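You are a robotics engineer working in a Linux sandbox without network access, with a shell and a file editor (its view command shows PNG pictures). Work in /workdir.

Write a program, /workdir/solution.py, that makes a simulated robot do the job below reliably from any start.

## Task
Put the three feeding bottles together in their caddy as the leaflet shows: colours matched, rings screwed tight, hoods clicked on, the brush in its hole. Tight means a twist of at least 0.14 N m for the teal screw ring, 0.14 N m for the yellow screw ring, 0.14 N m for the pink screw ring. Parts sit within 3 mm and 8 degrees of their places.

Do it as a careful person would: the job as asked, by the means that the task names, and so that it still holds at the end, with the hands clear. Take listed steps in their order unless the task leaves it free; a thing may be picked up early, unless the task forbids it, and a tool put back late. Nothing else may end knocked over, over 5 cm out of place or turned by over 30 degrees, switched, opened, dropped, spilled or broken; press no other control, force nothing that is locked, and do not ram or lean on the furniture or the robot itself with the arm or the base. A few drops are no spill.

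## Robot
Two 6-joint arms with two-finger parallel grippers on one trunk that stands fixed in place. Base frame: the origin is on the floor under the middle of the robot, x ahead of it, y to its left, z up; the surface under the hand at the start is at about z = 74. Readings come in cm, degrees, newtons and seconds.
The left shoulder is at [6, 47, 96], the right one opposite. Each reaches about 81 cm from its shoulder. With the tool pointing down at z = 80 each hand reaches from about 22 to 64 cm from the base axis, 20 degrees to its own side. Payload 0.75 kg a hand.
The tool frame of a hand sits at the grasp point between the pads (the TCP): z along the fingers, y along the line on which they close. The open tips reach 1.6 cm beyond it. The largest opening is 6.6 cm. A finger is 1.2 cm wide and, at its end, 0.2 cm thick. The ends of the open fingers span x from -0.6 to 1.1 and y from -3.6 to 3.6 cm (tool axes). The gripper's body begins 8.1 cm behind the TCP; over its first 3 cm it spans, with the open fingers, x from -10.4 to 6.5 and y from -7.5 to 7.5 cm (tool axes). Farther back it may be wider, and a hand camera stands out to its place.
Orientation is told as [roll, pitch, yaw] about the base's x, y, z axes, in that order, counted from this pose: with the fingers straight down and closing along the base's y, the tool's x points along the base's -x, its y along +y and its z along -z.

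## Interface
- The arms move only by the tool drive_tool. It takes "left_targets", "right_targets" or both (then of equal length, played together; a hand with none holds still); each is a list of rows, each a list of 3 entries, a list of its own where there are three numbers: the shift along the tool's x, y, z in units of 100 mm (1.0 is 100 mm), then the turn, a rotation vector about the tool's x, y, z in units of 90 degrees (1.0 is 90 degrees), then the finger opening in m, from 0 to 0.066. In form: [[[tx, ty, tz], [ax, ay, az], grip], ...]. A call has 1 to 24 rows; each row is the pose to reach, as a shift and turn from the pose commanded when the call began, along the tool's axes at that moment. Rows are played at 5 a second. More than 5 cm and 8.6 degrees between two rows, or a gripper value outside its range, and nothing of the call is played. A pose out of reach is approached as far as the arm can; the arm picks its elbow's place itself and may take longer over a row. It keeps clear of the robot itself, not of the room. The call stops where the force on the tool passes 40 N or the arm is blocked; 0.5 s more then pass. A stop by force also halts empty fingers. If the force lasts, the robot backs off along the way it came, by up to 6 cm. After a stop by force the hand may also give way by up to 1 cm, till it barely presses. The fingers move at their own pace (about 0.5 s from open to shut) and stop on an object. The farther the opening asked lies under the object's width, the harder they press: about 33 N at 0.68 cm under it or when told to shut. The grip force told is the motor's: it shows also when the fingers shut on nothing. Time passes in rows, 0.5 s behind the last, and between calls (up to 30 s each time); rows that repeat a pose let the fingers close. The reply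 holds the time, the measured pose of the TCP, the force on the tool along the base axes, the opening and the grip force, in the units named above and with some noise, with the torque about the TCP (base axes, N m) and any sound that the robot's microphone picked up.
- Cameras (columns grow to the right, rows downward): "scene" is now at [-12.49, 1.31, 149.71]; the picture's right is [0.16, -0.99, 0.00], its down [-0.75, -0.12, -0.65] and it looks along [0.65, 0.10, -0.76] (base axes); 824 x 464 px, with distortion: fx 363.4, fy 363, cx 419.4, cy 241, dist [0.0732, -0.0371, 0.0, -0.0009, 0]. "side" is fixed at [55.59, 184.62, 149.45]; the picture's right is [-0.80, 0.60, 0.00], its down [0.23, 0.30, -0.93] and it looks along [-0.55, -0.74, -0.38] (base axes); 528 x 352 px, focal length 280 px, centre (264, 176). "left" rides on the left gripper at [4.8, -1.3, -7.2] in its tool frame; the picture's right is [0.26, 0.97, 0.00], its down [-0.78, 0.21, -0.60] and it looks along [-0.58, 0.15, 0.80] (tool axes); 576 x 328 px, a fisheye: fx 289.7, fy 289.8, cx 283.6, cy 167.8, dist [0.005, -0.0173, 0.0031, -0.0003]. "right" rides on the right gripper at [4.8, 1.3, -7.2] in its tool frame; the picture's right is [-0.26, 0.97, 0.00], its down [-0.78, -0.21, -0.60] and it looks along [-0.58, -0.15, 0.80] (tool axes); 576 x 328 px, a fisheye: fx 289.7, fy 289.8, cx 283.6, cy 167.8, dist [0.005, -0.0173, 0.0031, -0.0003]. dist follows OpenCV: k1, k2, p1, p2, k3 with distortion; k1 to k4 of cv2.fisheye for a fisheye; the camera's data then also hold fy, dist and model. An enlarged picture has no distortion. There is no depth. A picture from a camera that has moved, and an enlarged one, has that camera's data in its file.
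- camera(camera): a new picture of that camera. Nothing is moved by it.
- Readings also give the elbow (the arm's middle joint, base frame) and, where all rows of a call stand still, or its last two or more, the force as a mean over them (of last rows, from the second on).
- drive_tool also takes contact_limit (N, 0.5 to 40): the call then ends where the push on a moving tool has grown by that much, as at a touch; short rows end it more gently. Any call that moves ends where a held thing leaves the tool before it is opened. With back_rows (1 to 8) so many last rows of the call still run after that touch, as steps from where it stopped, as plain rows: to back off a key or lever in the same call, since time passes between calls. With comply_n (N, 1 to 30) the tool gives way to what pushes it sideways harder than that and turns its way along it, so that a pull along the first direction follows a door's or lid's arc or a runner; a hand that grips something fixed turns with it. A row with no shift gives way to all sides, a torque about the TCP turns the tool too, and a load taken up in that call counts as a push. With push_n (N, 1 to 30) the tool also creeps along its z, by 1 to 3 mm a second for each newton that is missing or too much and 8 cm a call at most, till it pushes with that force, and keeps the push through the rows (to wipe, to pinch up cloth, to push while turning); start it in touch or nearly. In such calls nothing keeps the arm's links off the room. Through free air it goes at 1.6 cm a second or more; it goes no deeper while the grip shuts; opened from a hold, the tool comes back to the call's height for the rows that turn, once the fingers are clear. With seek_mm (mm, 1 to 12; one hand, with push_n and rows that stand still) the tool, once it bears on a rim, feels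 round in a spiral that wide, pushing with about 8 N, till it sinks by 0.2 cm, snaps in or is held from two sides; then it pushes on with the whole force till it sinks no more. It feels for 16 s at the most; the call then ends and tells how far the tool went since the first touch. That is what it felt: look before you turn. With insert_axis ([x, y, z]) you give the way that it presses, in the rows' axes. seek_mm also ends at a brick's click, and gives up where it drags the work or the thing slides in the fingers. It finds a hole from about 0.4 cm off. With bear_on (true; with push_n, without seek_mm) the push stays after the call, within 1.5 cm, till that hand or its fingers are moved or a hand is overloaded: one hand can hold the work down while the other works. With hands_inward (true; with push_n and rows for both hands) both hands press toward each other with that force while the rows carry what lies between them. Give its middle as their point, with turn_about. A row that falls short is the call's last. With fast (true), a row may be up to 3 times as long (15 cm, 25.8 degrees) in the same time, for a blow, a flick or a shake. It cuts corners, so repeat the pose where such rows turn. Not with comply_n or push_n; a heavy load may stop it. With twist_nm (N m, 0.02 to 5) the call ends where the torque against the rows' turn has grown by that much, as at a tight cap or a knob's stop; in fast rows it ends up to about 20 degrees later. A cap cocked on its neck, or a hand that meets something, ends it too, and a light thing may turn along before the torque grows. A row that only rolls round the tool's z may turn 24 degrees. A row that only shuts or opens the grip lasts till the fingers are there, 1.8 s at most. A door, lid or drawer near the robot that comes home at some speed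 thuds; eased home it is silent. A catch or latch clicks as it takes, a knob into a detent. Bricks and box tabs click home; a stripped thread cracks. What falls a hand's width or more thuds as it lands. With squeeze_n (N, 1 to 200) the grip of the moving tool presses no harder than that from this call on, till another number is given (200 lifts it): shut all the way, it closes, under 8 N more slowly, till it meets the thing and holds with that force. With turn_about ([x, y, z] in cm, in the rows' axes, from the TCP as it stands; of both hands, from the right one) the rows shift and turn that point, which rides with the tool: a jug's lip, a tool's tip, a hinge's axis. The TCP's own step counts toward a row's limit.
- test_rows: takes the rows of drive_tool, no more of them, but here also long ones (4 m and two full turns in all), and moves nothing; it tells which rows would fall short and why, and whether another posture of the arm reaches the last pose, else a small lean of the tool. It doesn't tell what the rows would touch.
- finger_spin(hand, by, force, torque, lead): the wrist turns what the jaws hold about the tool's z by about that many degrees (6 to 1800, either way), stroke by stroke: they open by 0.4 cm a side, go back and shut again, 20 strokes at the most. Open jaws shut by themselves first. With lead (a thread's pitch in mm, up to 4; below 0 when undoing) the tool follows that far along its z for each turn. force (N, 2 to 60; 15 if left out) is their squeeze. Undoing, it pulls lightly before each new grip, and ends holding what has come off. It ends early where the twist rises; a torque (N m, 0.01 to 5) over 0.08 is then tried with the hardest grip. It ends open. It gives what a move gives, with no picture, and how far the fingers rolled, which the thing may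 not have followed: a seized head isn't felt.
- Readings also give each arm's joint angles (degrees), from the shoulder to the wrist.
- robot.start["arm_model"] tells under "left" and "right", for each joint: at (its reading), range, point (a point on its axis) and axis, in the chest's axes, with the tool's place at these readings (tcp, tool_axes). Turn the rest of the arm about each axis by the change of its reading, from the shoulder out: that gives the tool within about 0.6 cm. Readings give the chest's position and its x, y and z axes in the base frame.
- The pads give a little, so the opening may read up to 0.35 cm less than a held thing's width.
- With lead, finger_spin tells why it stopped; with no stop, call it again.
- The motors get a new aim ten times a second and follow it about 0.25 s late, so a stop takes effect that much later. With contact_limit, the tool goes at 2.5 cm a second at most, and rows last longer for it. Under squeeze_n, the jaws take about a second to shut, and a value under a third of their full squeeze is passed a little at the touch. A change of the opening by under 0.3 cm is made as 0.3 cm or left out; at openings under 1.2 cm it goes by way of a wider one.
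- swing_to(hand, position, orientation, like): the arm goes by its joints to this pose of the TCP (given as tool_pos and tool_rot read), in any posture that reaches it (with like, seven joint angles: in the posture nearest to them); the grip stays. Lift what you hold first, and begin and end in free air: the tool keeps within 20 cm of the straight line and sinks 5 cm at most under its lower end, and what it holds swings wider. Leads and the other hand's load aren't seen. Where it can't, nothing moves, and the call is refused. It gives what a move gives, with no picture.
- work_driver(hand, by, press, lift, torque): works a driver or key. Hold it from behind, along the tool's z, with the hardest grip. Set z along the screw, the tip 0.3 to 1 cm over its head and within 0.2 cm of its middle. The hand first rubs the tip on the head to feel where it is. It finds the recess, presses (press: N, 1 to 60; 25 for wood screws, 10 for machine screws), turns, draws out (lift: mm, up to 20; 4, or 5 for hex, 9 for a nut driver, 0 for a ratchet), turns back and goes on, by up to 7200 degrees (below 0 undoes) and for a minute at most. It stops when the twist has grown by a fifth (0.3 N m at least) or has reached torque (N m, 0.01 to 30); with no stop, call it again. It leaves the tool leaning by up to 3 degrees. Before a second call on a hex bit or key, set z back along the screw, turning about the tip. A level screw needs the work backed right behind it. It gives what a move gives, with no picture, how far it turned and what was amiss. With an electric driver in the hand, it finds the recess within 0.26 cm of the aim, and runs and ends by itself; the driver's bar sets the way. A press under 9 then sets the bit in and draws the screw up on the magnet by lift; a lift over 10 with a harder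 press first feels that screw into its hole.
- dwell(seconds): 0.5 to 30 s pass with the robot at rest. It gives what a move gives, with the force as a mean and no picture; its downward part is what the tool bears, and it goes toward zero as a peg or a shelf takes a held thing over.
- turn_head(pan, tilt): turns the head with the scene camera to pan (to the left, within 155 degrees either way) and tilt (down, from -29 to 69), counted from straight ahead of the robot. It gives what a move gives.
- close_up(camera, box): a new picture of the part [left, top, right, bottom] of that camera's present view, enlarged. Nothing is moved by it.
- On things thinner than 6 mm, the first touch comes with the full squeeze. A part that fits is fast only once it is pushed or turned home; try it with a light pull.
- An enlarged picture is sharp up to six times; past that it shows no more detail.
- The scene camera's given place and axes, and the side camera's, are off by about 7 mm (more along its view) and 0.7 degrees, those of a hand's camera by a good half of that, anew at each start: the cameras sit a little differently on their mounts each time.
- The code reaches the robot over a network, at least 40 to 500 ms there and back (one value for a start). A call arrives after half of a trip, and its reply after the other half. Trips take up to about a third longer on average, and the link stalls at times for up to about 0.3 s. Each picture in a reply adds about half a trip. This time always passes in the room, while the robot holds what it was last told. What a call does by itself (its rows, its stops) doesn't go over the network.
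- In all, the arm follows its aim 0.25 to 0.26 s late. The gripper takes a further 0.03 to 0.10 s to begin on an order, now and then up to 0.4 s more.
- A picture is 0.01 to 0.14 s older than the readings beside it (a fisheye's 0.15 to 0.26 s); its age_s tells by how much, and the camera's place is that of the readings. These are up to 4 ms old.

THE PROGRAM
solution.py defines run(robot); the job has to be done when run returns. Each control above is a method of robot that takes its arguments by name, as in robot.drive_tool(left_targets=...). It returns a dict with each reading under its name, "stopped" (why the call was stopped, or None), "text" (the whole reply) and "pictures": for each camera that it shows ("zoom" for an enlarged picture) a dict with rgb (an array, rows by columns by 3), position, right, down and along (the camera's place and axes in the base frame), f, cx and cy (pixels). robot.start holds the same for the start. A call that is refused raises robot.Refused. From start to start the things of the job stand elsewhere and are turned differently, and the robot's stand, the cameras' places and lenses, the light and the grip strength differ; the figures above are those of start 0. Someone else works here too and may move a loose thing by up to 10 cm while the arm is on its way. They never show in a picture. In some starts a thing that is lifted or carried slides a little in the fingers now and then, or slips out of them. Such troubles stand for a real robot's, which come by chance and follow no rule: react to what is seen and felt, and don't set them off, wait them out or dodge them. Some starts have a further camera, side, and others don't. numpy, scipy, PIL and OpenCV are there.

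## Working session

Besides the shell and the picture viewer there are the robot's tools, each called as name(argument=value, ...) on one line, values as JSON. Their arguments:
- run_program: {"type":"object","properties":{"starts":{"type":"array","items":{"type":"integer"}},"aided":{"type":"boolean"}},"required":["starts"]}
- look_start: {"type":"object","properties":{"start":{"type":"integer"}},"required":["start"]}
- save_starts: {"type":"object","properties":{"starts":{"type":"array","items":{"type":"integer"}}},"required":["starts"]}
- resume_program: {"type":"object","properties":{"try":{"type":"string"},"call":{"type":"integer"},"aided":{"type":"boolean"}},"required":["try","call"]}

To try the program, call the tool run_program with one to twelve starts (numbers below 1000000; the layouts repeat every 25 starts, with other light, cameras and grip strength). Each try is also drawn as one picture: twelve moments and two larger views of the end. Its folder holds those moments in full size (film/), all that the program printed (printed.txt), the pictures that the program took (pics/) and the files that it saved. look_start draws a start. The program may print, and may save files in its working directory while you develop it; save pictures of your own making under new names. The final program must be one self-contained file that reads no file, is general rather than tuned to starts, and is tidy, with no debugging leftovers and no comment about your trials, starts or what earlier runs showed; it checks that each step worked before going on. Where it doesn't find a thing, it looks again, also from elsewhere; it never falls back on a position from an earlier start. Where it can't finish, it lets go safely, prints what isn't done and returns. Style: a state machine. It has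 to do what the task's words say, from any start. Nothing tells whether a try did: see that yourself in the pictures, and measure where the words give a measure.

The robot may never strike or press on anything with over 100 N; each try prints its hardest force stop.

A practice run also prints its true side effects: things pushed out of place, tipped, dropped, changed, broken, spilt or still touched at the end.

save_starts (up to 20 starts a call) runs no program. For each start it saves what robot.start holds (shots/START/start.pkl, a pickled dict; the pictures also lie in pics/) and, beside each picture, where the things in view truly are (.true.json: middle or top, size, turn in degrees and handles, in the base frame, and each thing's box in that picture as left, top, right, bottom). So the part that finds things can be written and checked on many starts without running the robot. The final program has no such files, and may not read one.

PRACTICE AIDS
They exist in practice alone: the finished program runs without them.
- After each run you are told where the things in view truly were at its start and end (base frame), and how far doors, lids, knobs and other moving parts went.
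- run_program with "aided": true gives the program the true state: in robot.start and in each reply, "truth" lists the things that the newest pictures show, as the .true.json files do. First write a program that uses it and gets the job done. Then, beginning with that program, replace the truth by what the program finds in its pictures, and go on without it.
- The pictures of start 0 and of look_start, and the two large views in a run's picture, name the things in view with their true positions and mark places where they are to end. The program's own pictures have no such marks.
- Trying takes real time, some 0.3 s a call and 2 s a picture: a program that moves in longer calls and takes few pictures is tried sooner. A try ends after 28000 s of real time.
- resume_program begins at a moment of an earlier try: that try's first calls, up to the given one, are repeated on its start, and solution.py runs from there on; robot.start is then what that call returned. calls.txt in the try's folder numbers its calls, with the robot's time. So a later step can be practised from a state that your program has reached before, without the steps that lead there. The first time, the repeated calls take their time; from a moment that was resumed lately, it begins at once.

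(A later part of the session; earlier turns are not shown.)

run_program(starts=[135,153,160,161,163,165,168,170,172,173,178,190], aided=true)

```text
start 135: the program ran to its end; ended at 759 s after 358 calls; force stops 0; side effects: none; picture: runs/031_start135/film.png
truly, at the start (base frame, cm): teal feeding bottle middle [43.2, 19.9, 80.4], turned -44.0 degrees; vent tube middle [33.1, -5.6, 75.7], turned -86.0 degrees; bottle teat middle [44.1, -9.6, 77.0], turned -9.0 degrees; yellow feeding bottle middle [58.2, 45.0, 76.7], turned -4.0 degrees; vent tube middle [48.9, 38.1, 77.7], turned -46.0 degrees; bottle teat middle [38.8, -26.0, 77.0], turned -171.0 degrees; pink feeding bottle middle [32.9, 33.1, 80.4], turned 115.0 degrees; vent tube middle [62.0, -1.1, 76.3], turned 36.0 degrees; bottle teat middle [29.9, 13.6, 76.6], turned 16.0 degrees; teat brush middle [38.5, -13.0, 80.9], turned -90.0 degrees; teal screw ring middle [66.3, -33.0, 75.9], turned -135.0 degrees; teal teat hood middle [45.0, -40.4, 76.1], turned -5.0 degrees; yellow screw ring middle [35.2, -39.8, 75.3], turned 32.0 degrees; yellow teat hood middle [29.3, -22.5, 76.6], turned -44.0 degrees; pink screw ring middle [55.3, -40.2, 75.3], turned -151.0 degrees; pink teat hood middle [57.3, -28.2, 77.1], turned 6.0 degrees
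truly, at the end (base frame, cm): teal feeding bottle middle [43.2, 19.9, 80.4], turned -44.0 degrees; vent tube middle [33.1, -5.7, 75.7], turned -86.0 degrees; bottle teat middle [53.6, 29.7, 77.0], turned 16.0 degrees; yellow feeding bottle middle [58.2, 45.0, 76.7], turned -4.0 degrees; vent tube middle [48.9, 38.1, 77.7], turned -46.0 degrees; bottle teat middle [38.7, -26.0, 77.0], turned -171.0 degrees; pink feeding bottle middle [34.9, 30.1, 80.4], turned 130.0 degrees; vent tube middle [47.5, -30.4, 76.3], turned -99.0 degrees; bottle teat middle [29.9, 13.6, 76.6], turned 16.0 degrees; teat brush middle [38.4, -13.0, 80.9], turned -90.0 degrees; teal screw ring middle [40.5, 7.7, 76.3], turned -86.0 degrees; teal teat hood middle [45.0, -40.4, 76.1], turned -5.0 degrees; yellow screw ring middle [35.2, -39.8, 75.3], turned 32.0 degrees; yellow teat hood middle [34.6, -29.8, 77.1], turned 6.0 degrees; pink screw ring middle [34.5, -10.0, 76.3], turned 35.0 degrees; pink teat hood middle [57.2, -28.2, 77.1], turned 6.0 degrees
Not done: teal bottle, yellow bottle, pink bottle, purple vent, purple vent, purple vent, tan teat, tan teat, tan teat, teal ring, yellow ring, pink ring, teal hood, yellow hood, pink hood, orange brush
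calls 358 time 759 cpu 168 views 93 rss 269

start 153: the program ran to its end; ended at 746 s after 371 calls; force stops 0; side effects: none; picture: runs/031_start153/film.png
truly, at the start (base frame, cm): teal feeding bottle middle [49.5, 44.0, 79.4], turned 25.0 degrees; vent tube middle [49.8, -0.4, 76.3], turned -174.0 degrees; bottle teat middle [48.9, 9.8, 77.0], turned 135.0 degrees; yellow feeding bottle middle [66.6, 49.2, 76.6], turned -179.0 degrees; vent tube middle [40.3, 43.3, 77.7], turned 120.0 degrees; bottle teat middle [34.9, 14.2, 76.5], turned 66.0 degrees; pink feeding bottle middle [37.6, 34.8, 80.4], turned -76.0 degrees; vent tube middle [59.7, 41.2, 77.7], turned -15.0 degrees; bottle teat middle [56.8, -17.4, 77.0], turned 11.0 degrees; teat brush middle [43.5, -8.0, 80.9], turned -90.0 degrees; teal screw ring middle [68.6, -10.2, 76.3], turned 82.0 degrees; teal teat hood middle [37.7, -33.0, 76.7], turned 162.0 degrees; yellow screw ring middle [45.5, -24.5, 76.3], turned -88.0 degrees; yellow teat hood middle [37.9, -23.0, 77.1], turned -43.0 degrees; pink screw ring middle [53.2, -35.7, 75.3], turned 25.0 degrees; pink teat hood middle [72.7, -30.8, 76.1], turned 168.0 degrees
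truly, at the end (base frame, cm): teal feeding bottle middle [49.5, 44.0, 79.4], turned 25.0 degrees; vent tube middle [50.0, -0.3, 76.3], turned -174.0 degrees; bottle teat middle [39.0, 0.9, 77.0], turned 118.0 degrees; yellow feeding bottle middle [66.6, 49.2, 76.6], turned -179.0 degrees; vent tube middle [40.3, 43.3, 77.7], turned 120.0 degrees; bottle teat middle [34.9, 14.2, 76.5], turned 66.0 degrees; pink feeding bottle middle [39.9, 34.7, 80.4], turned -85.0 degrees; vent tube middle [59.7, 41.2, 77.7], turned -15.0 degrees; bottle teat middle [44.4, -2.1, 77.0], turned -53.0 degrees; teat brush middle [43.5, -8.0, 80.9], turned -90.0 degrees; teal screw ring middle [45.9, 20.0, 76.3], turned -71.0 degrees; teal teat hood middle [39.5, 7.8, 77.1], turned -26.0 degrees; yellow screw ring middle [45.5, -24.5, 76.3], turned -87.0 degrees; yellow teat hood middle [37.9, -23.0, 77.1], turned -43.0 degrees; pink screw ring middle [39.7, -13.8, 76.3], turned -144.0 degrees; pink teat hood middle [72.7, -30.8, 76.1], turned 168.0 degrees
Setback: the right arm was stopped: stopped in row 7 (right hand): the held thing left the tool; the commanded pose is now the measured one
Setback: there is no room for the right hand at the teal ring
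Not done: teal bottle, yellow bottle, pink bottle, purple vent, purple vent, purple vent, tan teat, tan teat, tan teat, teal ring, yellow ring, pink ring, teal hood, yellow hood, pink hood, orange brush
calls 371 time 746 cpu 116 views 95 rss 269

start 160: the program ran to its end; ended at 652 s after 341 calls; force stops 0; side effects: none; picture: runs/031_start160/film.png
truly, at the start (base frame, cm): teal feeding bottle middle [43.2, 19.9, 80.4], turned -44.0 degrees; vent tube middle [33.1, -5.7, 75.7], turned -86.0 degrees; bottle teat middle [44.1, -9.6, 77.0], turned -9.0 degrees; yellow feeding bottle middle [58.2, 45.0, 76.7], turned -4.0 degrees; vent tube middle [48.9, 38.1, 77.7], turned -46.0 degrees; bottle teat middle [38.8, -26.0, 77.0], turned -171.0 degrees; pink feeding bottle middle [32.9, 33.1, 80.4], turned 115.0 degrees; vent tube middle [62.0, -1.1, 76.3], turned 35.0 degrees; bottle teat middle [30.0, 13.6, 76.6], turned 16.0 degrees; teat brush middle [38.5, -13.0, 80.9], turned -90.0 degrees; teal screw ring middle [66.3, -33.0, 75.9], turned -135.0 degrees; teal teat hood middle [45.0, -40.4, 76.1], turned -5.0 degrees; yellow screw ring middle [35.2, -39.8, 75.3], turned 32.0 degrees; yellow teat hood middle [29.3, -22.5, 76.6], turned -44.0 degrees; pink screw ring middle [55.3, -40.2, 75.3], turned -151.0 degrees; pink teat hood middle [57.3, -28.2, 77.1], turned 6.0 degrees
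truly, at the end (base frame, cm): teal feeding bottle middle [43.2, 19.9, 80.4], turned -44.0 degrees; vent tube middle [33.1, -5.7, 75.7], turned -86.0 degrees; bottle teat middle [42.5, -7.1, 77.0], turned -99.0 degrees; yellow feeding bottle middle [58.2, 45.0, 76.7], turned -4.0 degrees; vent tube middle [48.9, 38.1, 77.7], turned -46.0 degrees; bottle teat middle [38.7, -26.0, 77.0], turned -171.0 degrees; pink feeding bottle middle [35.0, 29.8, 80.4], turned 123.0 degrees; vent tube middle [47.7, -30.3, 76.3], turned 10.0 degrees; bottle teat middle [29.9, 13.6, 76.5], turned 16.0 degrees; teat brush middle [38.5, -13.0, 80.9], turned -90.0 degrees; teal screw ring middle [34.5, -9.9, 76.3], turned 150.0 degrees; teal teat hood middle [45.0, -40.4, 76.1], turned -5.0 degrees; yellow screw ring middle [38.7, 11.9, 76.3], turned -118.0 degrees; yellow teat hood middle [34.7, -29.9, 77.1], turned -5.0 degrees; pink screw ring middle [55.3, -40.2, 75.3], turned -151.0 degrees; pink teat hood middle [57.3, -28.2, 77.1], turned 6.0 degrees
Setback: the right arm was stopped: stopped in row 4 (right hand): the held thing left the tool; the commanded pose is now the measured one
Not done: teal bottle, yellow bottle, pink bottle, purple vent, purple vent, purple vent, tan teat, tan teat, tan teat, teal ring, yellow ring, pink ring, teal hood, yellow hood, pink hood, orange brush
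calls 341 time 652 cpu 126 views 85 rss 270

start 161: the program ran to its end; ended at 768 s after 356 calls; force stops 0; side effects: none; picture: runs/031_start161/film.png
truly, at the start (base frame, cm): teal feeding bottle middle [53.7, 44.8, 76.7], turned -175.0 degrees; vent tube middle [35.8, 28.6, 77.7], turned 83.0 degrees; bottle teat middle [43.1, 31.7, 77.0], turned -141.0 degrees; yellow feeding bottle middle [67.3, 28.2, 80.4], turned 88.0 degrees; vent tube middle [46.5, 12.9, 76.3], turned -169.0 degrees; bottle teat middle [54.2, -19.2, 77.0], turned -6.0 degrees; pink feeding bottle middle [44.9, 40.6, 79.4], turned -49.0 degrees; vent tube middle [68.1, 14.6, 76.3], turned -25.0 degrees; bottle teat middle [47.2, -1.3, 77.0], turned 5.0 degrees; teat brush middle [43.5, -13.0, 80.9], turned -90.0 degrees; teal screw ring middle [72.2, -34.8, 75.3], turned -167.0 degrees; teal teat hood middle [45.8, -30.5, 77.1], turned 115.0 degrees; yellow screw ring middle [50.2, -39.2, 75.3], turned 18.0 degrees; yellow teat hood middle [36.0, -37.1, 76.6], turned 158.0 degrees; pink screw ring middle [37.4, -14.4, 76.3], turned -150.0 degrees; pink teat hood middle [68.8, -19.0, 77.1], turned 87.0 degrees
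truly, at the end (base frame, cm): teal feeding bottle middle [58.7, 29.7, 77.7], turned 179.0 degrees; vent tube middle [35.8, 28.6, 77.7], turned 83.0 degrees; bottle teat middle [43.1, 31.7, 77.0], turned -141.0 degrees; yellow feeding bottle middle [67.3, 28.2, 80.4], turned 88.0 degrees; vent tube middle [46.5, 12.9, 76.3], turned -169.0 degrees; bottle teat middle [54.4, -19.2, 77.0], turned -5.0 degrees; pink feeding bottle middle [44.9, 40.6, 79.4], turned -49.0 degrees; vent tube middle [48.0, 25.1, 76.3], turned 108.0 degrees; bottle teat middle [47.2, -1.3, 77.0], turned 5.0 degrees; teat brush middle [43.5, -13.0, 80.9], turned -90.0 degrees; teal screw ring middle [48.5, 4.8, 76.3], turned -125.0 degrees; teal teat hood middle [45.8, -30.5, 77.1], turned 115.0 degrees; yellow screw ring middle [50.2, -39.2, 75.3], turned 18.0 degrees; yellow teat hood middle [39.4, -5.1, 77.1], turned -57.0 degrees; pink screw ring middle [37.4, -14.4, 76.3], turned -150.0 degrees; pink teat hood middle [68.8, -19.0, 77.1], turned 87.0 degrees
Setback: the right arm was stopped: stopped in row 4 (right hand): the held thing left the tool; the commanded pose is now the measured one
Setback: the fingers missed the purple vent
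Setback: the tan teat is not in the hand
Not done: teal bottle, yellow bottle, pink bottle, purple vent, purple vent, purple vent, tan teat, tan teat, tan teat, teal ring, yellow ring, pink ring, teal hood, yellow hood, pink hood, orange brush
calls 356 time 768 cpu 165 views 90 rss 269

start 163: the program ran to its end; ended at 807 s after 365 calls; force stops 0; side effects: none; picture: runs/031_start163/film.png
truly, at the start (base frame, cm): teal feeding bottle middle [48.3, 30.4, 79.4], turned 96.0 degrees; vent tube middle [35.7, 26.9, 77.7], turned -104.0 degrees; bottle teat middle [48.2, 10.0, 77.0], turned 1.0 degrees; yellow feeding bottle middle [64.0, 25.1, 80.4], turned 160.0 degrees; vent tube middle [36.3, 3.7, 75.7], turned -149.0 degrees; bottle teat middle [46.9, -7.7, 77.0], turned -146.0 degrees; pink feeding bottle middle [45.6, 18.6, 80.4], turned 104.0 degrees; vent tube middle [63.4, 14.6, 76.3], turned 77.0 degrees; bottle teat middle [36.6, -8.8, 77.0], turned 43.0 degrees; teat brush middle [43.5, -23.0, 80.9], turned -90.0 degrees; teal screw ring middle [68.9, -42.7, 76.3], turned 34.0 degrees; teal teat hood middle [35.4, -17.2, 76.8], turned -113.0 degrees; yellow screw ring middle [42.9, -36.1, 76.3], turned 56.0 degrees; yellow teat hood middle [39.3, -49.0, 76.6], turned -100.0 degrees; pink screw ring middle [52.3, -39.3, 76.3], turned -113.0 degrees; pink teat hood middle [67.5, -23.5, 77.1], turned -140.0 degrees
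truly, at the end (base frame, cm): teal feeding bottle middle [39.6, -3.3, 80.4], turned -101.0 degrees; vent tube middle [35.7, 23.9, 75.7], turned -63.0 degrees; bottle teat middle [48.2, 10.0, 77.0], turned 1.0 degrees; yellow feeding bottle middle [64.0, 25.1, 80.4], turned 160.0 degrees; vent tube middle [36.3, 3.7, 75.7], turned -149.0 degrees; bottle teat middle [47.2, -7.9, 77.0], turned -147.0 degrees; pink feeding bottle middle [45.6, 18.6, 80.4], turned 104.0 degrees; vent tube middle [45.9, 0.8, 76.3], turned -39.0 degrees; bottle teat middle [39.3, -9.1, 77.0], turned 50.0 degrees; teat brush middle [43.5, -23.0, 80.9], turned -90.0 degrees; teal screw ring middle [51.6, -39.9, 76.3], turned -80.0 degrees; teal teat hood middle [35.4, -17.2, 76.8], turned -113.0 degrees; yellow screw ring middle [42.9, -36.1, 76.3], turned 56.0 degrees; yellow teat hood middle [41.5, 5.8, 77.1], turned 92.0 degrees; pink screw ring middle [59.3, -34.2, 76.3], turned 56.0 degrees; pink teat hood middle [67.5, -23.5, 77.1], turned -139.0 degrees
Setback: the tan teat is not in the hand
Setback: the fingers missed the purple vent
Not done: teal bottle, yellow bottle, pink bottle, purple vent, purple vent, purple vent, tan teat, tan teat, tan teat, teal ring, yellow ring, pink ring, teal hood, yellow hood, pink hood, orange brush
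calls 365 time 807 cpu 127 views 91 rss 270

start 165: the program ran to its end; ended at 880 s after 412 calls; force stops 0; side effects: none; picture: runs/031_start165/film.png
truly, at the start (base frame, cm): teal feeding bottle middle [31.9, 33.8, 80.4], turned 157.0 degrees; vent tube middle [41.3, 21.7, 76.3], turned -35.0 degrees; bottle teat middle [33.3, 22.8, 77.0], turned -116.0 degrees; yellow feeding bottle middle [58.7, 26.9, 80.4], turned 82.0 degrees; vent tube middle [42.2, 37.9, 77.7], turned -46.0 degrees; bottle teat middle [47.4, -25.4, 77.0], turned 166.0 degrees; pink feeding bottle middle [39.8, 9.5, 80.4], turned 38.0 degrees; vent tube middle [67.5, 30.2, 77.7], turned 111.0 degrees; bottle teat middle [29.8, -2.5, 76.5], turned -15.0 degrees; teat brush middle [38.5, -13.0, 80.9], turned -90.0 degrees; teal screw ring middle [62.7, -5.4, 76.3], turned 43.0 degrees; teal teat hood middle [35.5, -36.3, 77.1], turned -57.0 degrees; yellow screw ring middle [39.7, -4.6, 76.3], turned 43.0 degrees; yellow teat hood middle [37.3, -25.1, 77.1], turned 0.0 degrees; pink screw ring middle [30.6, -14.1, 76.1], turned -93.0 degrees; pink teat hood middle [59.3, -35.7, 77.1], turned -54.0 degrees
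truly, at the end (base frame, cm): teal feeding bottle middle [34.8, 25.6, 80.4], turned 143.0 degrees; vent tube middle [47.7, 29.8, 76.3], turned 154.0 degrees; bottle teat middle [39.6, 28.8, 77.0], turned 96.0 degrees; yellow feeding bottle middle [58.7, 26.9, 80.4], turned 82.0 degrees; vent tube middle [42.2, 37.9, 77.7], turned -46.0 degrees; bottle teat middle [34.8, 3.8, 77.0], turned 25.0 degrees; pink feeding bottle middle [39.8, 9.5, 80.4], turned 38.0 degrees; vent tube middle [67.5, 30.2, 77.7], turned 111.0 degrees; bottle teat middle [29.8, -2.5, 76.5], turned -15.0 degrees; teat brush middle [38.5, -13.0, 80.9], turned -90.0 degrees; teal screw ring middle [46.6, -30.2, 76.3], turned -13.0 degrees; teal teat hood middle [35.5, -36.3, 77.1], turned -57.0 degrees; yellow screw ring middle [39.7, -4.6, 76.3], turned 43.0 degrees; yellow teat hood middle [38.6, -26.1, 77.1], turned 167.0 degrees; pink screw ring middle [45.6, -21.1, 76.3], turned 136.0 degrees; pink teat hood middle [59.3, -35.7, 77.1], turned -54.0 degrees
Setback: there is no room for the right hand at the teal ring
Setback: there is no room for the right hand at the teal ring
Setback: there is no room for the right hand at the teal ring
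Not done: teal bottle, yellow bottle, pink bottle, purple vent, purple vent, purple vent, tan teat, tan teat, tan teat, teal ring, yellow ring, pink ring, teal hood, yellow hood, pink hood, orange brush
calls 412 time 880 cpu 150 views 104 rss 270

start 168: the program ran to its end; ended at 723 s after 367 calls; force stops 0; side effects: none; picture: runs/031_start168/film.png
truly, at the start (base frame, cm): teal feeding bottle middle [44.8, 30.8, 79.4], turned -165.0 degrees; vent tube middle [44.0, -2.0, 76.3], turned 167.0 degrees; bottle teat middle [34.5, 0.1, 77.0], turned 126.0 degrees; yellow feeding bottle middle [61.2, 24.1, 80.4], turned 95.0 degrees; vent tube middle [43.8, 12.3, 76.3], turned 180.0 degrees; bottle teat middle [29.7, 7.1, 76.5], turned 44.0 degrees; pink feeding bottle middle [33.6, -9.8, 80.4], turned 91.0 degrees; vent tube middle [62.2, 5.3, 76.1], turned 77.0 degrees; bottle teat middle [30.1, -24.7, 76.6], turned -115.0 degrees; teat brush middle [38.5, -23.0, 80.9], turned -90.0 degrees; teal screw ring middle [62.4, -33.0, 76.3], turned -179.0 degrees; teal teat hood middle [48.3, -51.0, 76.1], turned -71.0 degrees; yellow screw ring middle [34.5, -36.1, 76.3], turned -135.0 degrees; yellow teat hood middle [48.0, -42.0, 77.1], turned -90.0 degrees; pink screw ring middle [40.6, -47.4, 76.1], turned -4.0 degrees; pink teat hood middle [63.6, -47.4, 76.7], turned 24.0 degrees
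truly, at the end (base frame, cm): teal feeding bottle middle [37.1, 19.7, 77.6], turned -171.0 degrees; vent tube middle [54.8, -39.7, 76.3], turned -24.0 degrees; bottle teat middle [52.4, -31.2, 77.0], turned 102.0 degrees; yellow feeding bottle middle [61.2, 24.1, 80.4], turned 95.0 degrees; vent tube middle [43.8, 12.3, 76.3], turned 180.0 degrees; bottle teat middle [46.1, -33.0, 77.0], turned 45.0 degrees; pink feeding bottle middle [33.6, -9.8, 80.4], turned 91.0 degrees; vent tube middle [38.6, 5.7, 76.3], turned 118.0 degrees; bottle teat middle [30.1, -24.7, 76.6], turned -115.0 degrees; teat brush middle [38.5, -23.0, 80.9], turned -90.0 degrees; teal screw ring middle [44.7, -24.3, 76.3], turned 30.0 degrees; teal teat hood middle [40.0, -29.3, 77.1], turned -21.0 degrees; yellow screw ring middle [34.5, -36.1, 76.3], turned -135.0 degrees; yellow teat hood middle [48.0, -42.0, 77.1], turned -90.0 degrees; pink screw ring middle [40.6, -47.4, 76.1], turned -4.0 degrees; pink teat hood middle [63.6, -47.4, 76.7], turned 24.0 degrees
Not done: teal bottle, yellow bottle, pink bottle, purple vent, purple vent, purple vent, tan teat, tan teat, tan teat, teal ring, yellow ring, pink ring, teal hood, yellow hood, pink hood, orange brush
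calls 367 time 723 cpu 174 views 95 rss 269

start 170: the program ran to its end; ended at 746 s after 335 calls; force stops 0; side effects: none; picture: runs/031_start170/film.png
truly, at the start (base frame, cm): teal feeding bottle middle [61.3, 40.5, 79.4], turned -150.0 degrees; vent tube middle [34.1, 38.7, 77.7], turned 168.0 degrees; bottle teat middle [50.0, 36.9, 76.6], turned -99.0 degrees; yellow feeding bottle middle [72.9, 29.1, 76.6], turned 86.0 degrees; vent tube middle [32.5, 29.9, 75.7], turned -119.0 degrees; bottle teat middle [29.8, -1.6, 76.5], turned -75.0 degrees; pink feeding bottle middle [33.0, 17.2, 80.4], turned 166.0 degrees; vent tube middle [62.7, -2.1, 76.3], turned -170.0 degrees; bottle teat middle [44.7, -20.5, 77.0], turned -92.0 degrees; teat brush middle [38.5, -13.0, 80.9], turned -90.0 degrees; teal screw ring middle [53.2, -23.1, 76.3], turned -54.0 degrees; teal teat hood middle [31.8, -38.4, 76.6], turned -125.0 degrees; yellow screw ring middle [37.5, -20.6, 76.3], turned 96.0 degrees; yellow teat hood middle [37.6, -8.1, 77.1], turned -91.0 degrees; pink screw ring middle [36.8, 5.7, 76.3], turned -121.0 degrees; pink teat hood middle [58.0, -38.2, 76.7], turned -40.0 degrees
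truly, at the end (base frame, cm): teal feeding bottle middle [43.1, 16.7, 80.4], turned -17.0 degrees; vent tube middle [34.1, 38.7, 77.7], turned 168.0 degrees; bottle teat middle [54.5, 29.9, 77.0], turned 155.0 degrees; yellow feeding bottle middle [72.9, 29.1, 76.6], turned 86.0 degrees; vent tube middle [32.5, 29.9, 75.7], turned -119.0 degrees; bottle teat middle [29.8, -1.6, 76.5], turned -75.0 degrees; pink feeding bottle middle [33.0, 17.2, 80.4], turned 166.0 degrees; vent tube middle [42.7, -30.0, 76.3], turned 53.0 degrees; bottle teat middle [45.0, -20.3, 77.0], turned -96.0 degrees; teat brush middle [38.5, -13.0, 80.9], turned -90.0 degrees; teal screw ring middle [42.5, -1.1, 76.3], turned -30.0 degrees; teal teat hood middle [31.8, -38.4, 76.6], turned -125.0 degrees; yellow screw ring middle [37.5, -20.6, 76.3], turned 96.0 degrees; yellow teat hood middle [43.9, 29.8, 77.1], turned 126.0 degrees; pink screw ring middle [39.4, 8.9, 76.3], turned -119.0 degrees; pink teat hood middle [58.0, -38.2, 76.7], turned -40.0 degrees
Setback: the tan teat is not in the hand
Setback: the teal bottle sits askew in the hand
Not done: teal bottle, yellow bottle, pink bottle, purple vent, purple vent, purple vent, tan teat, tan teat, tan teat, teal ring, yellow ring, pink ring, teal hood, yellow hood, pink hood, orange brush
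calls 335 time 746 cpu 122 views 85 rss 269

start 172: the program ran to its end; ended at 668 s after 328 calls; force stops 0; side effects: none; picture: runs/031_start172/film.png
truly, at the start (base frame, cm): teal feeding bottle middle [48.9, 28.8, 80.4], turned -10.0 degrees; vent tube middle [31.0, 6.9, 77.7], turned 33.0 degrees; bottle teat middle [38.5, 7.5, 77.0], turned -90.0 degrees; yellow feeding bottle middle [73.1, 26.4, 76.6], turned -86.0 degrees; vent tube middle [38.8, 15.6, 76.3], turned -67.0 degrees; bottle teat middle [40.3, 23.0, 77.0], turned 179.0 degrees; pink feeding bottle middle [36.8, 34.0, 79.4], turned 99.0 degrees; vent tube middle [61.6, -5.6, 76.3], turned -4.0 degrees; bottle teat middle [51.1, 18.8, 77.0], turned 63.0 degrees; teat brush middle [38.5, -18.0, 80.9], turned -90.0 degrees; teal screw ring middle [66.8, -39.7, 75.9], turned 24.0 degrees; teal teat hood middle [33.6, -33.5, 77.1], turned -83.0 degrees; yellow screw ring middle [42.3, -46.6, 75.3], turned -10.0 degrees; yellow teat hood middle [52.4, -37.2, 77.1], turned -177.0 degrees; pink screw ring middle [43.9, -29.6, 76.3], turned -7.0 degrees; pink teat hood middle [62.8, -23.9, 77.1], turned -13.0 degrees
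truly, at the end (base frame, cm): teal feeding bottle middle [48.9, 28.8, 80.4], turned -10.0 degrees; vent tube middle [31.0, 6.9, 77.7], turned 33.0 degrees; bottle teat middle [34.5, 1.8, 77.0], turned -98.0 degrees; yellow feeding bottle middle [41.5, -11.0, 77.7], turned -94.0 degrees; vent tube middle [38.8, 15.6, 76.3], turned -67.0 degrees; bottle teat middle [35.9, -5.1, 77.0], turned 2.0 degrees; pink feeding bottle middle [36.8, 34.0, 79.4], turned 99.0 degrees; vent tube middle [43.6, 3.5, 76.3], turned -68.0 degrees; bottle teat middle [51.1, 18.8, 77.0], turned 64.0 degrees; teat brush middle [38.5, -18.0, 80.9], turned -90.0 degrees; teal screw ring middle [66.8, -39.7, 75.9], turned 24.0 degrees; teal teat hood middle [33.6, -33.5, 77.1], turned -83.0 degrees; yellow screw ring middle [50.7, -35.2, 76.3], turned -28.0 degrees; yellow teat hood middle [53.5, -27.0, 77.1], turned -171.0 degrees; pink screw ring middle [43.9, -29.6, 76.3], turned -7.0 degrees; pink teat hood middle [62.8, -23.9, 77.1], turned -13.0 degrees
Setback: the yellow ring is not where it was
Not done: teal bottle, yellow bottle, pink bottle, purple vent, purple vent, purple vent, tan teat, tan teat, tan teat, teal ring, yellow ring, pink ring, teal hood, yellow hood, pink hood, orange brush
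calls 328 time 668 cpu 110 views 84 rss 269

start 173: the program ran to its end; ended at 700 s after 347 calls; force stops 0; side effects: none; picture: runs/031_start173/film.png
truly, at the start (base frame, cm): teal feeding bottle middle [53.0, 41.0, 80.4], turned -90.0 degrees; vent tube middle [36.4, 33.9, 75.8], turned 157.0 degrees; bottle teat middle [43.6, 41.3, 77.0], turned -24.0 degrees; yellow feeding bottle middle [66.8, 45.4, 80.4], turned -162.0 degrees; vent tube middle [37.9, 45.8, 75.3], turned 43.0 degrees; bottle teat middle [35.3, 23.8, 76.7], turned -5.0 degrees; pink feeding bottle middle [57.4, 49.9, 79.4], turned -23.0 degrees; vent tube middle [63.6, 35.8, 76.3], turned 71.0 degrees; bottle teat middle [47.4, 5.0, 77.0], turned -122.0 degrees; teat brush middle [43.5, -3.0, 80.9], turned -90.0 degrees; teal screw ring middle [66.1, -11.5, 76.3], turned -33.0 degrees; teal teat hood middle [54.5, -23.4, 77.1], turned 143.0 degrees; yellow screw ring middle [46.3, -31.2, 75.3], turned -69.0 degrees; yellow teat hood middle [42.9, -12.0, 77.1], turned -82.0 degrees; pink screw ring middle [51.2, -11.0, 76.3], turned -67.0 degrees; pink teat hood middle [68.5, -23.2, 77.1], turned 63.0 degrees
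truly, at the end (base frame, cm): teal feeding bottle middle [42.9, 25.6, 80.4], turned -59.0 degrees; vent tube middle [39.8, 38.6, 76.3], turned 146.0 degrees; bottle teat middle [41.6, 11.8, 77.0], turned -46.0 degrees; yellow feeding bottle middle [66.8, 45.4, 80.4], turned -162.0 degrees; vent tube middle [37.9, 45.8, 75.3], turned 43.0 degrees; bottle teat middle [35.4, 23.8, 76.7], turned -5.0 degrees; pink feeding bottle middle [57.4, 49.9, 79.4], turned -23.0 degrees; vent tube middle [45.9, 21.9, 76.3], turned -40.0 degrees; bottle teat middle [47.4, 5.0, 77.0], turned -122.0 degrees; teat brush middle [43.5, -3.0, 80.9], turned -90.0 degrees; teal screw ring middle [66.1, -11.5, 76.3], turned -33.0 degrees; teal teat hood middle [54.5, -23.4, 77.1], turned 143.0 degrees; yellow screw ring middle [39.8, -7.3, 76.3], turned -77.0 degrees; yellow teat hood middle [39.6, 2.9, 77.1], turned 50.0 degrees; pink screw ring middle [51.2, -11.0, 76.3], turned -67.0 degrees; pink teat hood middle [68.5, -23.2, 77.1], turned 63.0 degrees
Setback: the pink ring is not where it was
Not done: teal bottle, yellow bottle, pink bottle, purple vent, purple vent, purple vent, tan teat, tan teat, tan teat, teal ring, yellow ring, pink ring, teal hood, yellow hood, pink hood, orange brush
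calls 347 time 700 cpu 130 views 90 rss 269

start 178: the program ran to its end; ended at 667 s after 345 calls; force stops 0; side effects: none; picture: runs/031_start178/film.png
truly, at the start (base frame, cm): teal feeding bottle middle [49.5, 44.0, 79.4], turned 25.0 degrees; vent tube middle [49.8, -0.4, 76.3], turned -174.0 degrees; bottle teat middle [48.9, 9.8, 77.0], turned 135.0 degrees; yellow feeding bottle middle [66.6, 49.2, 76.6], turned -179.0 degrees; vent tube middle [40.3, 43.3, 77.7], turned 120.0 degrees; bottle teat middle [34.9, 14.2, 76.5], turned 66.0 degrees; pink feeding bottle middle [37.6, 34.8, 80.4], turned -76.0 degrees; vent tube middle [59.7, 41.2, 77.7], turned -15.0 degrees; bottle teat middle [56.8, -17.4, 77.0], turned 11.0 degrees; teat brush middle [43.5, -8.0, 80.9], turned -90.0 degrees; teal screw ring middle [68.6, -10.2, 76.3], turned 82.0 degrees; teal teat hood middle [37.7, -33.0, 76.7], turned 162.0 degrees; yellow screw ring middle [45.5, -24.5, 76.3], turned -88.0 degrees; yellow teat hood middle [37.9, -23.0, 77.1], turned -43.0 degrees; pink screw ring middle [53.2, -35.7, 75.3], turned 25.0 degrees; pink teat hood middle [72.7, -30.8, 76.1], turned 168.0 degrees
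truly, at the end (base frame, cm): teal feeding bottle middle [49.5, 44.0, 79.4], turned 25.0 degrees; vent tube middle [50.5, -0.3, 76.3], turned -173.0 degrees; bottle teat middle [38.7, 0.8, 77.0], turned 115.0 degrees; yellow feeding bottle middle [66.6, 49.2, 76.6], turned -179.0 degrees; vent tube middle [40.3, 43.3, 77.7], turned 120.0 degrees; bottle teat middle [48.4, 9.0, 77.0], turned -153.0 degrees; pink feeding bottle middle [39.8, 34.5, 80.4], turned -79.0 degrees; vent tube middle [59.7, 41.2, 77.7], turned -15.0 degrees; bottle teat middle [56.8, -17.4, 77.0], turned 11.0 degrees; teat brush middle [43.5, -8.0, 80.9], turned -90.0 degrees; teal screw ring middle [41.7, 10.1, 76.3], turned 99.0 degrees; teal teat hood middle [37.7, -33.0, 76.7], turned 162.0 degrees; yellow screw ring middle [39.7, -14.2, 76.3], turned -65.0 degrees; yellow teat hood middle [44.6, -2.1, 77.1], turned 71.0 degrees; pink screw ring middle [44.0, -25.7, 76.3], turned 63.0 degrees; pink teat hood middle [72.7, -30.8, 76.1], turned 168.0 degrees
Not done: teal bottle, yellow bottle, pink bottle, purple vent, purple vent, purple vent, tan teat, tan teat, tan teat, teal ring, yellow ring, pink ring, teal hood, yellow hood, pink hood, orange brush
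calls 345 time 667 cpu 89 views 86 rss 270

start 190: the program ran to its end; ended at 774 s after 356 calls; force stops 0; side effects: none; picture: runs/031_start190/film.png
truly, at the start (base frame, cm): teal feeding bottle middle [31.9, 33.8, 80.4], turned 157.0 degrees; vent tube middle [41.3, 21.7, 76.3], turned -35.0 degrees; bottle teat middle [33.3, 22.8, 77.0], turned -116.0 degrees; yellow feeding bottle middle [58.7, 26.9, 80.4], turned 82.0 degrees; vent tube middle [42.2, 37.9, 77.7], turned -46.0 degrees; bottle teat middle [47.4, -25.4, 77.0], turned 166.0 degrees; pink feeding bottle middle [39.8, 9.5, 80.4], turned 38.0 degrees; vent tube middle [67.5, 30.2, 77.7], turned 111.0 degrees; bottle teat middle [29.8, -2.5, 76.5], turned -15.0 degrees; teat brush middle [38.5, -13.0, 80.9], turned -90.0 degrees; teal screw ring middle [62.7, -5.4, 76.3], turned 43.0 degrees; teal teat hood middle [35.5, -36.3, 77.1], turned -57.0 degrees; yellow screw ring middle [39.7, -4.6, 76.3], turned 43.0 degrees; yellow teat hood middle [37.3, -25.1, 77.1], turned 0.0 degrees; pink screw ring middle [30.6, -14.1, 76.1], turned -93.0 degrees; pink teat hood middle [59.3, -35.7, 77.1], turned -54.0 degrees
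truly, at the end (base frame, cm): teal feeding bottle middle [31.9, 33.8, 80.4], turned 157.0 degrees; vent tube middle [43.8, 31.0, 76.3], turned -85.0 degrees; bottle teat middle [34.6, -5.4, 77.0], turned 36.0 degrees; yellow feeding bottle middle [58.7, 26.9, 80.4], turned 82.0 degrees; vent tube middle [42.2, 37.9, 77.7], turned -46.0 degrees; bottle teat middle [47.4, -25.4, 77.0], turned 166.0 degrees; pink feeding bottle middle [39.1, 13.1, 80.4], turned 44.0 degrees; vent tube middle [67.5, 30.2, 77.7], turned 111.0 degrees; bottle teat middle [42.6, 0.9, 77.0], turned -135.0 degrees; teat brush middle [38.5, -13.0, 80.9], turned -90.0 degrees; teal screw ring middle [42.7, -30.3, 76.3], turned 163.0 degrees; teal teat hood middle [36.4, 2.9, 77.1], turned 161.0 degrees; yellow screw ring middle [42.6, -7.1, 76.3], turned 70.0 degrees; yellow teat hood middle [37.3, -25.1, 77.1], turned 0.0 degrees; pink screw ring middle [30.6, -14.1, 76.1], turned -93.0 degrees; pink teat hood middle [59.3, -35.7, 77.1], turned -54.0 degrees
Setback: the purple vent sits askew in the hand
Not done: teal bottle, yellow bottle, pink bottle, purple vent, purple vent, purple vent, tan teat, tan teat, tan teat, teal ring, yellow ring, pink ring, teal hood, yellow hood, pink hood, orange brush
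calls 356 time 773 cpu 131 views 91 rss 270
```

```bash
cd /workdir/runs; for d in 031_start*; do echo "== $d"; grep -a 'TEST\|gripped\|SETBACK\|in hand' $d/notes.txt | awk '/TEST/{printf "\n%s",$0;c=0;next} /in hand/{c++; if(c==1){s=$0; sub(/.*\] /,"",s); printf " | %s",s}; next} {s=$0; sub(/^\[[0-9]+ [0-9]+s\] /,"",s); printf " | %s", substr(s,1,45)}' | sed 's/np.float64//g; s/\(\.[0-9][0-9]\)[0-9]*/\1/g; s/\[\([0-9]*\) [0-9]*s\] TEST/\1/' | cut -c1-210; echo; done
```

```text
== 031_start135

146 0 purple vent tilt 75 ('right', 65, 0, 2.1, (7.44)) | gripped 1.97 of 2.1 [ 0.12 -0.01  0.62] | 4.7 share 0.68 gap 1.97
172 1 tan teat tilt 0 ('left', 40, 0, 1.05, (3.2)) | gripped 0.89 of 1.05 [ 0.05 -0.19  0.16] | 17.1 share 0.46 gap 0.86
202 2 teal ring tilt 10 ('right', 20, 15, 5.16, (1.5)) | gripped 5.06 of 5.16 [0.14 0.03 0.05] | 4.5 share 0.86 gap 5.06
228 3 purple vent tilt 75 ('right', 80, -30, 0.8, (1.3)) | gripped 0.67 of 0.8 [ 0.02 -0.05 -0.12] | 3.6 share 0.87 gap 0.67
252 4 yellow hood tilt 13 ('right', 50, -15, 5.1, (1.6)) | gripped 5.02 of 5.1 [ 0.03  0.17 -0.05] | 5.6 share 0.76 gap 5.02
276 5 tan teat tilt 2 ('left', 15, 15, 2.96, (1.2)) | gripped 2.74 of 2.96 [ 0.15 -0.01 -0.01] | 5.1 share 0.88 gap 2.74
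302 6 pink ring tilt 5 ('right', 50, 0, 5.16, (1.5)) | gripped 5.02 of 5.16 [-0.11  0.06 -0.24] | 0.8 share 0.67 gap 5.02
330 7 pink bottle tilt 0 ('left', 40, -15, 5.4, (7.0)) | gripped 5.42 of 5.4 [ 0.13 -0.09  0.06] | 7.0 share 0.67 gap 5.4

== 031_start153

144 0 teal ring tilt 4 ('right', 45, 0, 5.16, (1.5)) | gripped 5.07 of 5.16 [0.08 0.04 0.07] | 1.5 share 0.66 gap 5.07 | SETBACK the right arm was stopped: stopped in
172 0 teal ring tilt 6 ('right', 50, 0, 5.16, (1.5)) | SETBACK there is no room for the right hand a
185 0 teal ring tilt 2 ('right', 45, 0, 5.16, (1.44)) | gripped 5.05 of 5.16 [-0.07  0.22 -0.07] | 1.7 share 0.68 gap 5.05
210 1 tan teat tilt 1 ('left', 30, 0, 1.05, (3.2)) | gripped 0.95 of 1.05 [ 0.13 -0.03 -0.03] | 14.0 share 0.63 gap 0.94
238 2 teal ring tilt 1 ('left', 20, -15, 5.16, (1.5)) | gripped 5.08 of 5.16 [ 0.22 -0.25 -0.03] | 5.5 share 0.92 gap 5.08
262 3 purple vent tilt 2 None
262 4 teal hood tilt 17 ('right', 25, 15, 5.1, (2.2)) | gripped 5.12 of 5.1 [0.15 0.05 0.09] | 6.9 share 0.74 gap 5.12
289 5 tan teat tilt 1 ('right', 15, 15, 2.96, (1.2)) | gripped 2.76 of 2.96 [0.25 0.09 0.18] | 4.1 share 0.81 gap 2.76
315 6 pink ring tilt 4 ('right', 55, 0, 5.16, (1.5)) | gripped 5.05 of 5.16 [-0.02  0.02 -0.2 ] | 1.1 share 0.75 gap 5.05
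342 7 pink bottle tilt 1 ('left', 50, 15, 5.4, (4.0)) | gripped 5.38 of 5.4 [-0.11  0.21 -0.09] | 5.5 share 0.69 gap 5.35

== 031_start160

146 0 purple vent tilt 76 ('right', 65, 180, 2.1, (7.3)) | gripped 1.95 of 2.1 [ 0.14 -0.02 -0.05] | 1.5 share 0.82 gap 1.95
175 1 tan teat tilt 1 ('right', 45, 0, 1.05, (3.2)) | gripped 1.06 of 1.05 [-0.08 -0.04  0.05] | SETBACK the right arm was stopped: stopped in
201 2 yellow ring tilt 1 ('right', 25, -15, 5.16, (1.5)) | gripped 5.12 of 5.16 [0.37 0.05 0.01] | 6.2 share 0.88 gap 5.12
230 3 purple vent tilt 0 None
230 4 yellow hood tilt 16 ('right', 30, -15, 5.1, (2.2)) | gripped 5.12 of 5.1 [0.09 0.01 0.02] | 7.1 share 0.76 gap 5.12
256 5 tan teat tilt 1 ('right', 5, 15, 2.96, (1.2)) | gripped 2.61 of 2.96 [0.17 0.06 0.14] | 1.2 share 0.74 gap 2.61
284 6 teal ring tilt 11 ('right', 45, 0, 5.16, (1.5)) | gripped 5.02 of 5.16 [0.04 0.13 0.09] | 1.8 share 0.70 gap 5.02
310 7 pink bottle tilt 0 ('left', 55, -15, 5.4, (7.0)) | gripped 5.51 of 5.4 [ 0.   -0.1   0.02] | 8.1 share 0.85 gap 5.48

== 031_start161

147 0 purple vent tilt 73 ('left', 70, 0, 0.8, (3.5)) | gripped 0.66 of 0.8 [-0.   -0.02  0.15] | 2.4 share 0.92 gap 0.66
171 1 tan teat tilt 0 ('right', 60, 0, 1.05, (3.2)) | gripped 0.87 of 1.05 [0.05 0.13 0.26] | SETBACK the right arm was stopped: stopped in
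197 2 teal ring tilt 2 ('right', 30, -15, 5.16, (1.5)) | gripped 5.13 of 5.16 [ 0.2  -0.02  0.15] | 6.6 share 0.86 gap 5.13
220 3 purple vent tilt 75 ('left', 90, 210, 0.8, (3.5)) | gripped 0.0 of 0.8 [ 0.25 -0.25  0.85] | SETBACK the fingers missed the purple vent
247 4 yellow hood tilt 14 ('right', 55, 15, 5.1, (2.2)) | gripped 5.22 of 5.1 [ 0.23 -0.04  0.04] | 6.2 share 0.74 gap 5.04
275 5 tan teat tilt 1 ('right', 20, -15, 2.96, (1.2)) | gripped 2.77 of 2.96 [0.01 0.11 0.13] | 5.4 share 0.51 gap 2.74 | SETBACK the tan teat is not in the hand
303 6 teal ring tilt 1 ('right', 30, 0, 5.16, (1.5)) | gripped 5.04 of 5.16 [-0.04 -0.06  0.03] | 0.8 share 0.89 gap 5.04
328 7 teal bottle tilt 89 ('left', 95, -15, 5.4, (7.0)) | gripped 5.37 of 5.4 [-0.05 -0.07 -0.2 ] | 9.1 share 0.72 gap 5.37

== 031_start163

145 0 purple vent tilt 75 ('left', 90, 0, 0.8, (1.3)) | gripped 0.65 of 0.8 [-0.02  0.01  0.11] | 2.0 share 0.82 gap 0.65
171 1 tan teat tilt 0 ('left', 40, 0, 1.05, (3.2)) | gripped 0.91 of 1.05 [ 0.07 -0.07  0.27] | 1.6 share 0.86 gap 0.75 | SETBACK the tan teat is not in the hand
198 2 pink ring tilt 4 ('right', 25, -15, 5.16, (1.5)) | gripped 5.07 of 5.16 [0.15 0.05 0.16] | 6.0 share 0.86 gap 5.07
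225 3 purple vent tilt 1 ('left', 70, -30, 0.8, (2.5)) | gripped 0.05 of 0.8 [-0.5  -0.19 -0.43] | SETBACK the fingers missed the purple vent
250 4 yellow hood tilt 10 ('right', 25, 15, 5.1, (2.2)) | gripped 5.07 of 5.1 [-0.04  0.01 -0.02] | 6.5 share 0.77 gap 5.07
279 5 tan teat tilt 2 ('left', 20, 15, 2.96, (1.2)) | gripped 2.68 of 2.96 [ 0.09 -0.1   0.14] | 3.8 share 0.91 gap 2.68
306 6 teal ring tilt 1 ('right', 35, 0, 5.16, (1.5)) | gripped 4.99 of 5.16 [ 0.3  -0.04 -0.13] | 0.3 share 0.91 gap 4.99
334 7 teal bottle tilt 0 ('left', 30, 15, 5.4, (4.0)) | gripped 5.38 of 5.4 [ 0.04  0.1  -0.12] | 5.3 share 0.75 gap 5.38

== 031_start165

145 0 teal ring tilt 2 ('right', 40, 0, 5.16, (1.5)) | SETBACK there is no room for the right hand a
158 0 teal ring tilt 2 ('right', 35, 0, 5.16, (1.46)) | SETBACK there is no room for the right hand a
173 0 teal ring tilt 1 ('right', 35, 0, 5.16, (1.5)) | SETBACK there is no room for the right hand a
188 0 teal ring tilt 2 ('right', 40, 0, 5.16, (1.5)) | gripped 5.08 of 5.16 [0.11 0.1  0.15] | 1.2 share 0.83 gap 5.08
213 1 tan teat tilt 1 ('right', 60, 0, 1.05, (3.2)) | gripped 0.9 of 1.05 [-0.    0.16  0.28] | 4.5 share 0.65 gap 0.9
240 2 teal ring tilt 1 ('right', 15, 15, 5.16, (1.5)) | gripped 5.09 of 5.16 [ 0.22 -0.07  0.04] | 3.5 share 0.88 gap 5.09
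266 3 purple vent tilt 76 ('left', 75, 210, 0.8, (1.3)) | gripped 0.99 of 0.8 [ 0.19 -0.31  0.23] | 19.8 share 0.72 gap 0.74
297 4 yellow hood tilt 1 ('right', 20, -15, 5.1, (1.6)) | gripped 5.0 of 5.1 [0.19 0.01 0.03] | 3.0 share 0.80 gap 5.0
323 5 tan teat tilt 1 ('left', 10, -15, 2.96, (1.2)) | gripped 2.77 of 2.96 [-0.06  0.03 -0.  ] | 2.8 share 0.90 gap 2.72
353 6 pink ring tilt 11 ('right', 20, 0, 5.16, (1.5)) | gripped 5.0 of 5.16 [-0.06 -0.1  -0.09] | 0.8 share 0.89 gap 5.0
384 7 teal bottle tilt 0 ('left', 45, 15, 5.4, (7.0)) | gripped 5.35 of 5.4 [-0.1   0.11 -0.03] | 5.7 share 0.74 gap 5.33

== 031_start168

143 0 purple vent tilt 77 ('left', 115, 0, 0.8, (4.2)) | gripped 0.7 of 0.8 [-0.04  0.01  0.17] | 2.3 share 0.90 gap 0.7
167 1 tan teat tilt 20 ('right', 50, 0, 1.05, (3.2)) | gripped 0.93 of 1.05 [-0.38  0.12  0.08] | 15.4 share 0.43 gap 0.93
198 2 teal ring tilt 6 ('right', 20, 15, 5.16, (1.5)) | gripped 5.09 of 5.16 [-0.01  0.1  -0.13] | 5.1 share 0.85 gap 5.09
225 3 purple vent tilt 74 ('right', 75, -30, 0.8, (2.5)) | gripped 0.64 of 0.8 [-0.1  -0.   -0.31] | 6.5 share 0.76 gap 0.64
255 4 teal hood tilt 3 ('right', 45, 15, 5.1, (2.2)) | gripped 5.18 of 5.1 [-0.07  0.01 -0.14] | 8.9 share 0.59 gap 5.12
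284 5 tan teat tilt 0 ('right', 15, -15, 2.96, (1.2)) | gripped 2.78 of 2.96 [ 0.   -0.15 -0.06] | 5.0 share 0.85 gap 2.75
310 6 teal ring tilt 1 ('right', 30, 0, 5.16, (1.5)) | gripped 5.02 of 5.16 [0.09 0.11 0.18] | 1.2 share 0.83 gap 5.02
336 7 teal bottle tilt 1 ('left', 75, -15, 5.4, (7.0)) | gripped 5.73 of 5.4 [-0.02  0.01 -0.11] | 11.2 share 0.77 gap 5.63

== 031_start170

144 0 purple vent tilt 75 ('right', 100, 0, 0.8, (3.5)) | gripped 0.64 of 0.8 [ 0.04 -0.21  0.01] | 0.3 share 0.82 gap 0.64
170 1 tan teat tilt 1 ('right', 40, 0, 1.05, (3.2)) | gripped 0.67 of 1.05 [ 0.16 -0.05  0.38] | 13.4 share 0.18 gap 0.67 | SETBACK the tan teat is not in the hand
201 2 teal ring tilt 2 ('right', 25, 15, 5.16, (1.5)) | gripped 5.15 of 5.16 [0.17 0.07 0.16] | 5.3 share 0.85 gap 5.15
225 3 purple vent tilt 1 None
225 4 yellow hood tilt 1 ('left', 25, -15, 5.1, (2.2)) | gripped 5.09 of 5.1 [-0.   -0.02  0.18] | 5.6 share 0.71 gap 5.09
253 5 tan teat tilt 21 ('left', 15, -15, 2.96, (1.2)) | gripped 2.75 of 2.96 [ 0.03 -0.06 -0.07] | 7.2 share 0.88 gap 2.75
279 6 pink ring tilt 3 ('right', 30, 0, 5.16, (1.5)) | gripped 5.06 of 5.16 [-0.04  0.09 -0.05] | 0.6 share 0.73 gap 5.06
305 7 teal bottle tilt 2 ('left', 50, 15, 5.4, (7.0)) | gripped 5.54 of 5.4 [ 0.08 -0.02  0.26] | 9.2 share 0.38 gap 5.5 | SETBACK the teal bottle sits askew in the han

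== 031_start172

147 0 purple vent tilt 76 ('right', 55, 0, 2.1, (7.49)) | gripped 1.99 of 2.1 [ 0.03 -0.05  0.05] | 0.5 share 0.71 gap 1.99
175 1 tan teat tilt 0 ('left', 30, 0, 1.05, (3.2)) | gripped 1.19 of 1.05 [ 0.22 -0.21  0.17] | 12.4 share 0.67 gap 0.91
204 2 yellow ring tilt 7 ('right', 25, -15, 5.16, (1.5)) | SETBACK the yellow ring is not where it was
223 3 purple vent tilt 1 None
223 4 yellow hood tilt 1 ('right', 25, -15, 5.1, (2.2)) | gripped 5.1 of 5.1 [0.26 0.17 0.05] | 5.6 share 0.77 gap 5.1
246 5 tan teat tilt 0 ('left', 10, 15, 2.96, (1.2)) | gripped 2.74 of 2.96 [ 0.2  -0.27  0.37] | 3.0 share 0.92 gap 2.74
273 6 yellow ring tilt 3 ('right', 55, 0, 5.16, (1.5)) | gripped 5.05 of 5.16 [0.27 0.06 0.13] | 1.7 share 0.76 gap 5.05
299 7 yellow bottle tilt 89 ('left', 120, 15, 5.4, (4.0)) | gripped 5.36 of 5.4 [0.09 0.01 0.03] | 5.5 share 0.63 gap 5.35

== 031_start173

142 0 purple vent tilt 75 ('left', 90, 0, 0.8, (1.3)) | gripped 0.69 of 0.8 [0.19 0.07 0.06] | 1.2 share 0.70 gap 0.69
166 1 tan teat tilt 0 ('left', 65, 0, 1.05, (3.2)) | gripped 0.93 of 1.05 [ 0.22 -0.01  0.31] | 3.3 share 0.64 gap 0.9
192 2 pink ring tilt 3 ('right', 15, 15, 5.16, (1.5)) | SETBACK the pink ring is not where it was
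209 3 purple vent tilt 66 ('left', 75, -30, 0.8, (2.5)) | gripped 0.72 of 0.8 [-0.12 -0.35 -0.09] | 4.6 share 0.76 gap 0.63
236 4 yellow hood tilt 2 ('right', 15, -15, 5.1, (2.2)) | gripped 5.01 of 5.1 [ 0.12 -0.05  0.2 ] | 2.1 share 0.80 gap 5.01
263 5 tan teat tilt 0 ('left', 10, 15, 2.96, (1.2)) | gripped 2.76 of 2.96 [ 0.01  0.09 -0.09] | 2.8 share 0.87 gap 2.76
291 6 yellow ring tilt 1 ('right', 50, 0, 5.16, (1.5)) | gripped 5.04 of 5.16 [-0.04  0.09  0.06] | 2.2 share 0.72 gap 5.04
317 7 teal bottle tilt 1 ('left', 35, 15, 5.4, (4.0)) | gripped 5.37 of 5.4 [-0.13  0.05 -0.36] | 5.1 share 0.76 gap 5.34

== 031_start178

146 0 teal ring tilt 3 ('right', 45, 0, 5.16, (1.44)) | gripped 5.02 of 5.16 [-0.01 -0.02  0.15] | 0.4 share 0.72 gap 5.02
173 1 tan teat tilt 1 ('left', 30, 0, 1.05, (3.2)) | gripped 0.91 of 1.05 [-0.09 -0.11  0.15] | 13.2 share 0.68 gap 0.91
203 2 yellow ring tilt 1 ('right', 20, 15, 5.16, (1.5)) | gripped 5.02 of 5.16 [ 0.24  0.14 -0.09] | 2.3 share 0.87 gap 5.02
229 3 purple vent tilt 1 None
229 4 yellow hood tilt 2 ('right', 20, 15, 5.1, (1.6)) | gripped 5.05 of 5.1 [-0.   -0.07  0.1 ] | 4.8 share 0.65 gap 5.05
257 5 tan teat tilt 20 ('left', 20, -15, 2.96, (1.2)) | gripped 2.74 of 2.96 [-0.17  0.07  0.09] | 5.5 share 0.74 gap 2.74
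287 6 pink ring tilt 3 ('right', 55, 0, 5.16, (1.5)) | gripped 5.02 of 5.16 [ 0.61 -0.41  0.32] | 0.2 share 0.73 gap 5.02
315 7 pink bottle tilt 0 ('left', 45, 15, 5.4, (7.0)) | gripped 5.4 of 5.4 [-0.06  0.07  0.03] | 7.2 share 0.84 gap 5.4

== 031_start190

145 0 teal ring tilt 3 ('right', 40, 0, 5.16, (1.5)) | gripped 5.05 of 5.16 [-0.03 -0.07  0.  ] | 1.8 share 0.77 gap 5.05
171 1 tan teat tilt 19 ('right', 35, 0, 1.05, (3.2)) | gripped 0.9 of 1.05 [0.   0.14 0.08] | 15.6 share 0.54 gap 0.87
195 2 yellow ring tilt 3 ('left', 20, -15, 5.16, (1.5)) | gripped 5.08 of 5.16 [ 0.06 -0.18  0.05] | 4.9 share 0.90 gap 5.08
221 3 purple vent tilt 75 ('left', 85, 30, 0.8, (1.3)) | gripped 1.13 of 0.8 [-0.07 -0.01 -0.1 ] | 27.6 share 0.39 gap 0.87 | SETBACK the purple vent sits askew in the han
246 4 teal hood tilt 2 ('right', 35, -15, 5.1, (2.2)) | gripped 5.13 of 5.1 [0.15 0.01 0.06] | 8.2 share 0.65 gap 5.1
274 5 tan teat tilt 1 ('left', 15, -15, 2.96, (1.2)) | gripped 2.55 of 2.96 [ 0.16 -0.07  0.22] | 3.9 share 0.93 gap 2.55
303 6 yellow ring tilt 2 ('left', 30, 0, 5.16, (1.5)) | gripped 5.02 of 5.16 [ 0.2  -0.12  0.09] | 0.9 share 0.87 gap 5.02
326 7 pink bottle tilt 0 ('right', 40, 15, 5.4, (7.0)) | gripped 5.31 of 5.4 [ 0.09 -0.32 -0.37] | 4.2 share 0.79 gap 5.31
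```

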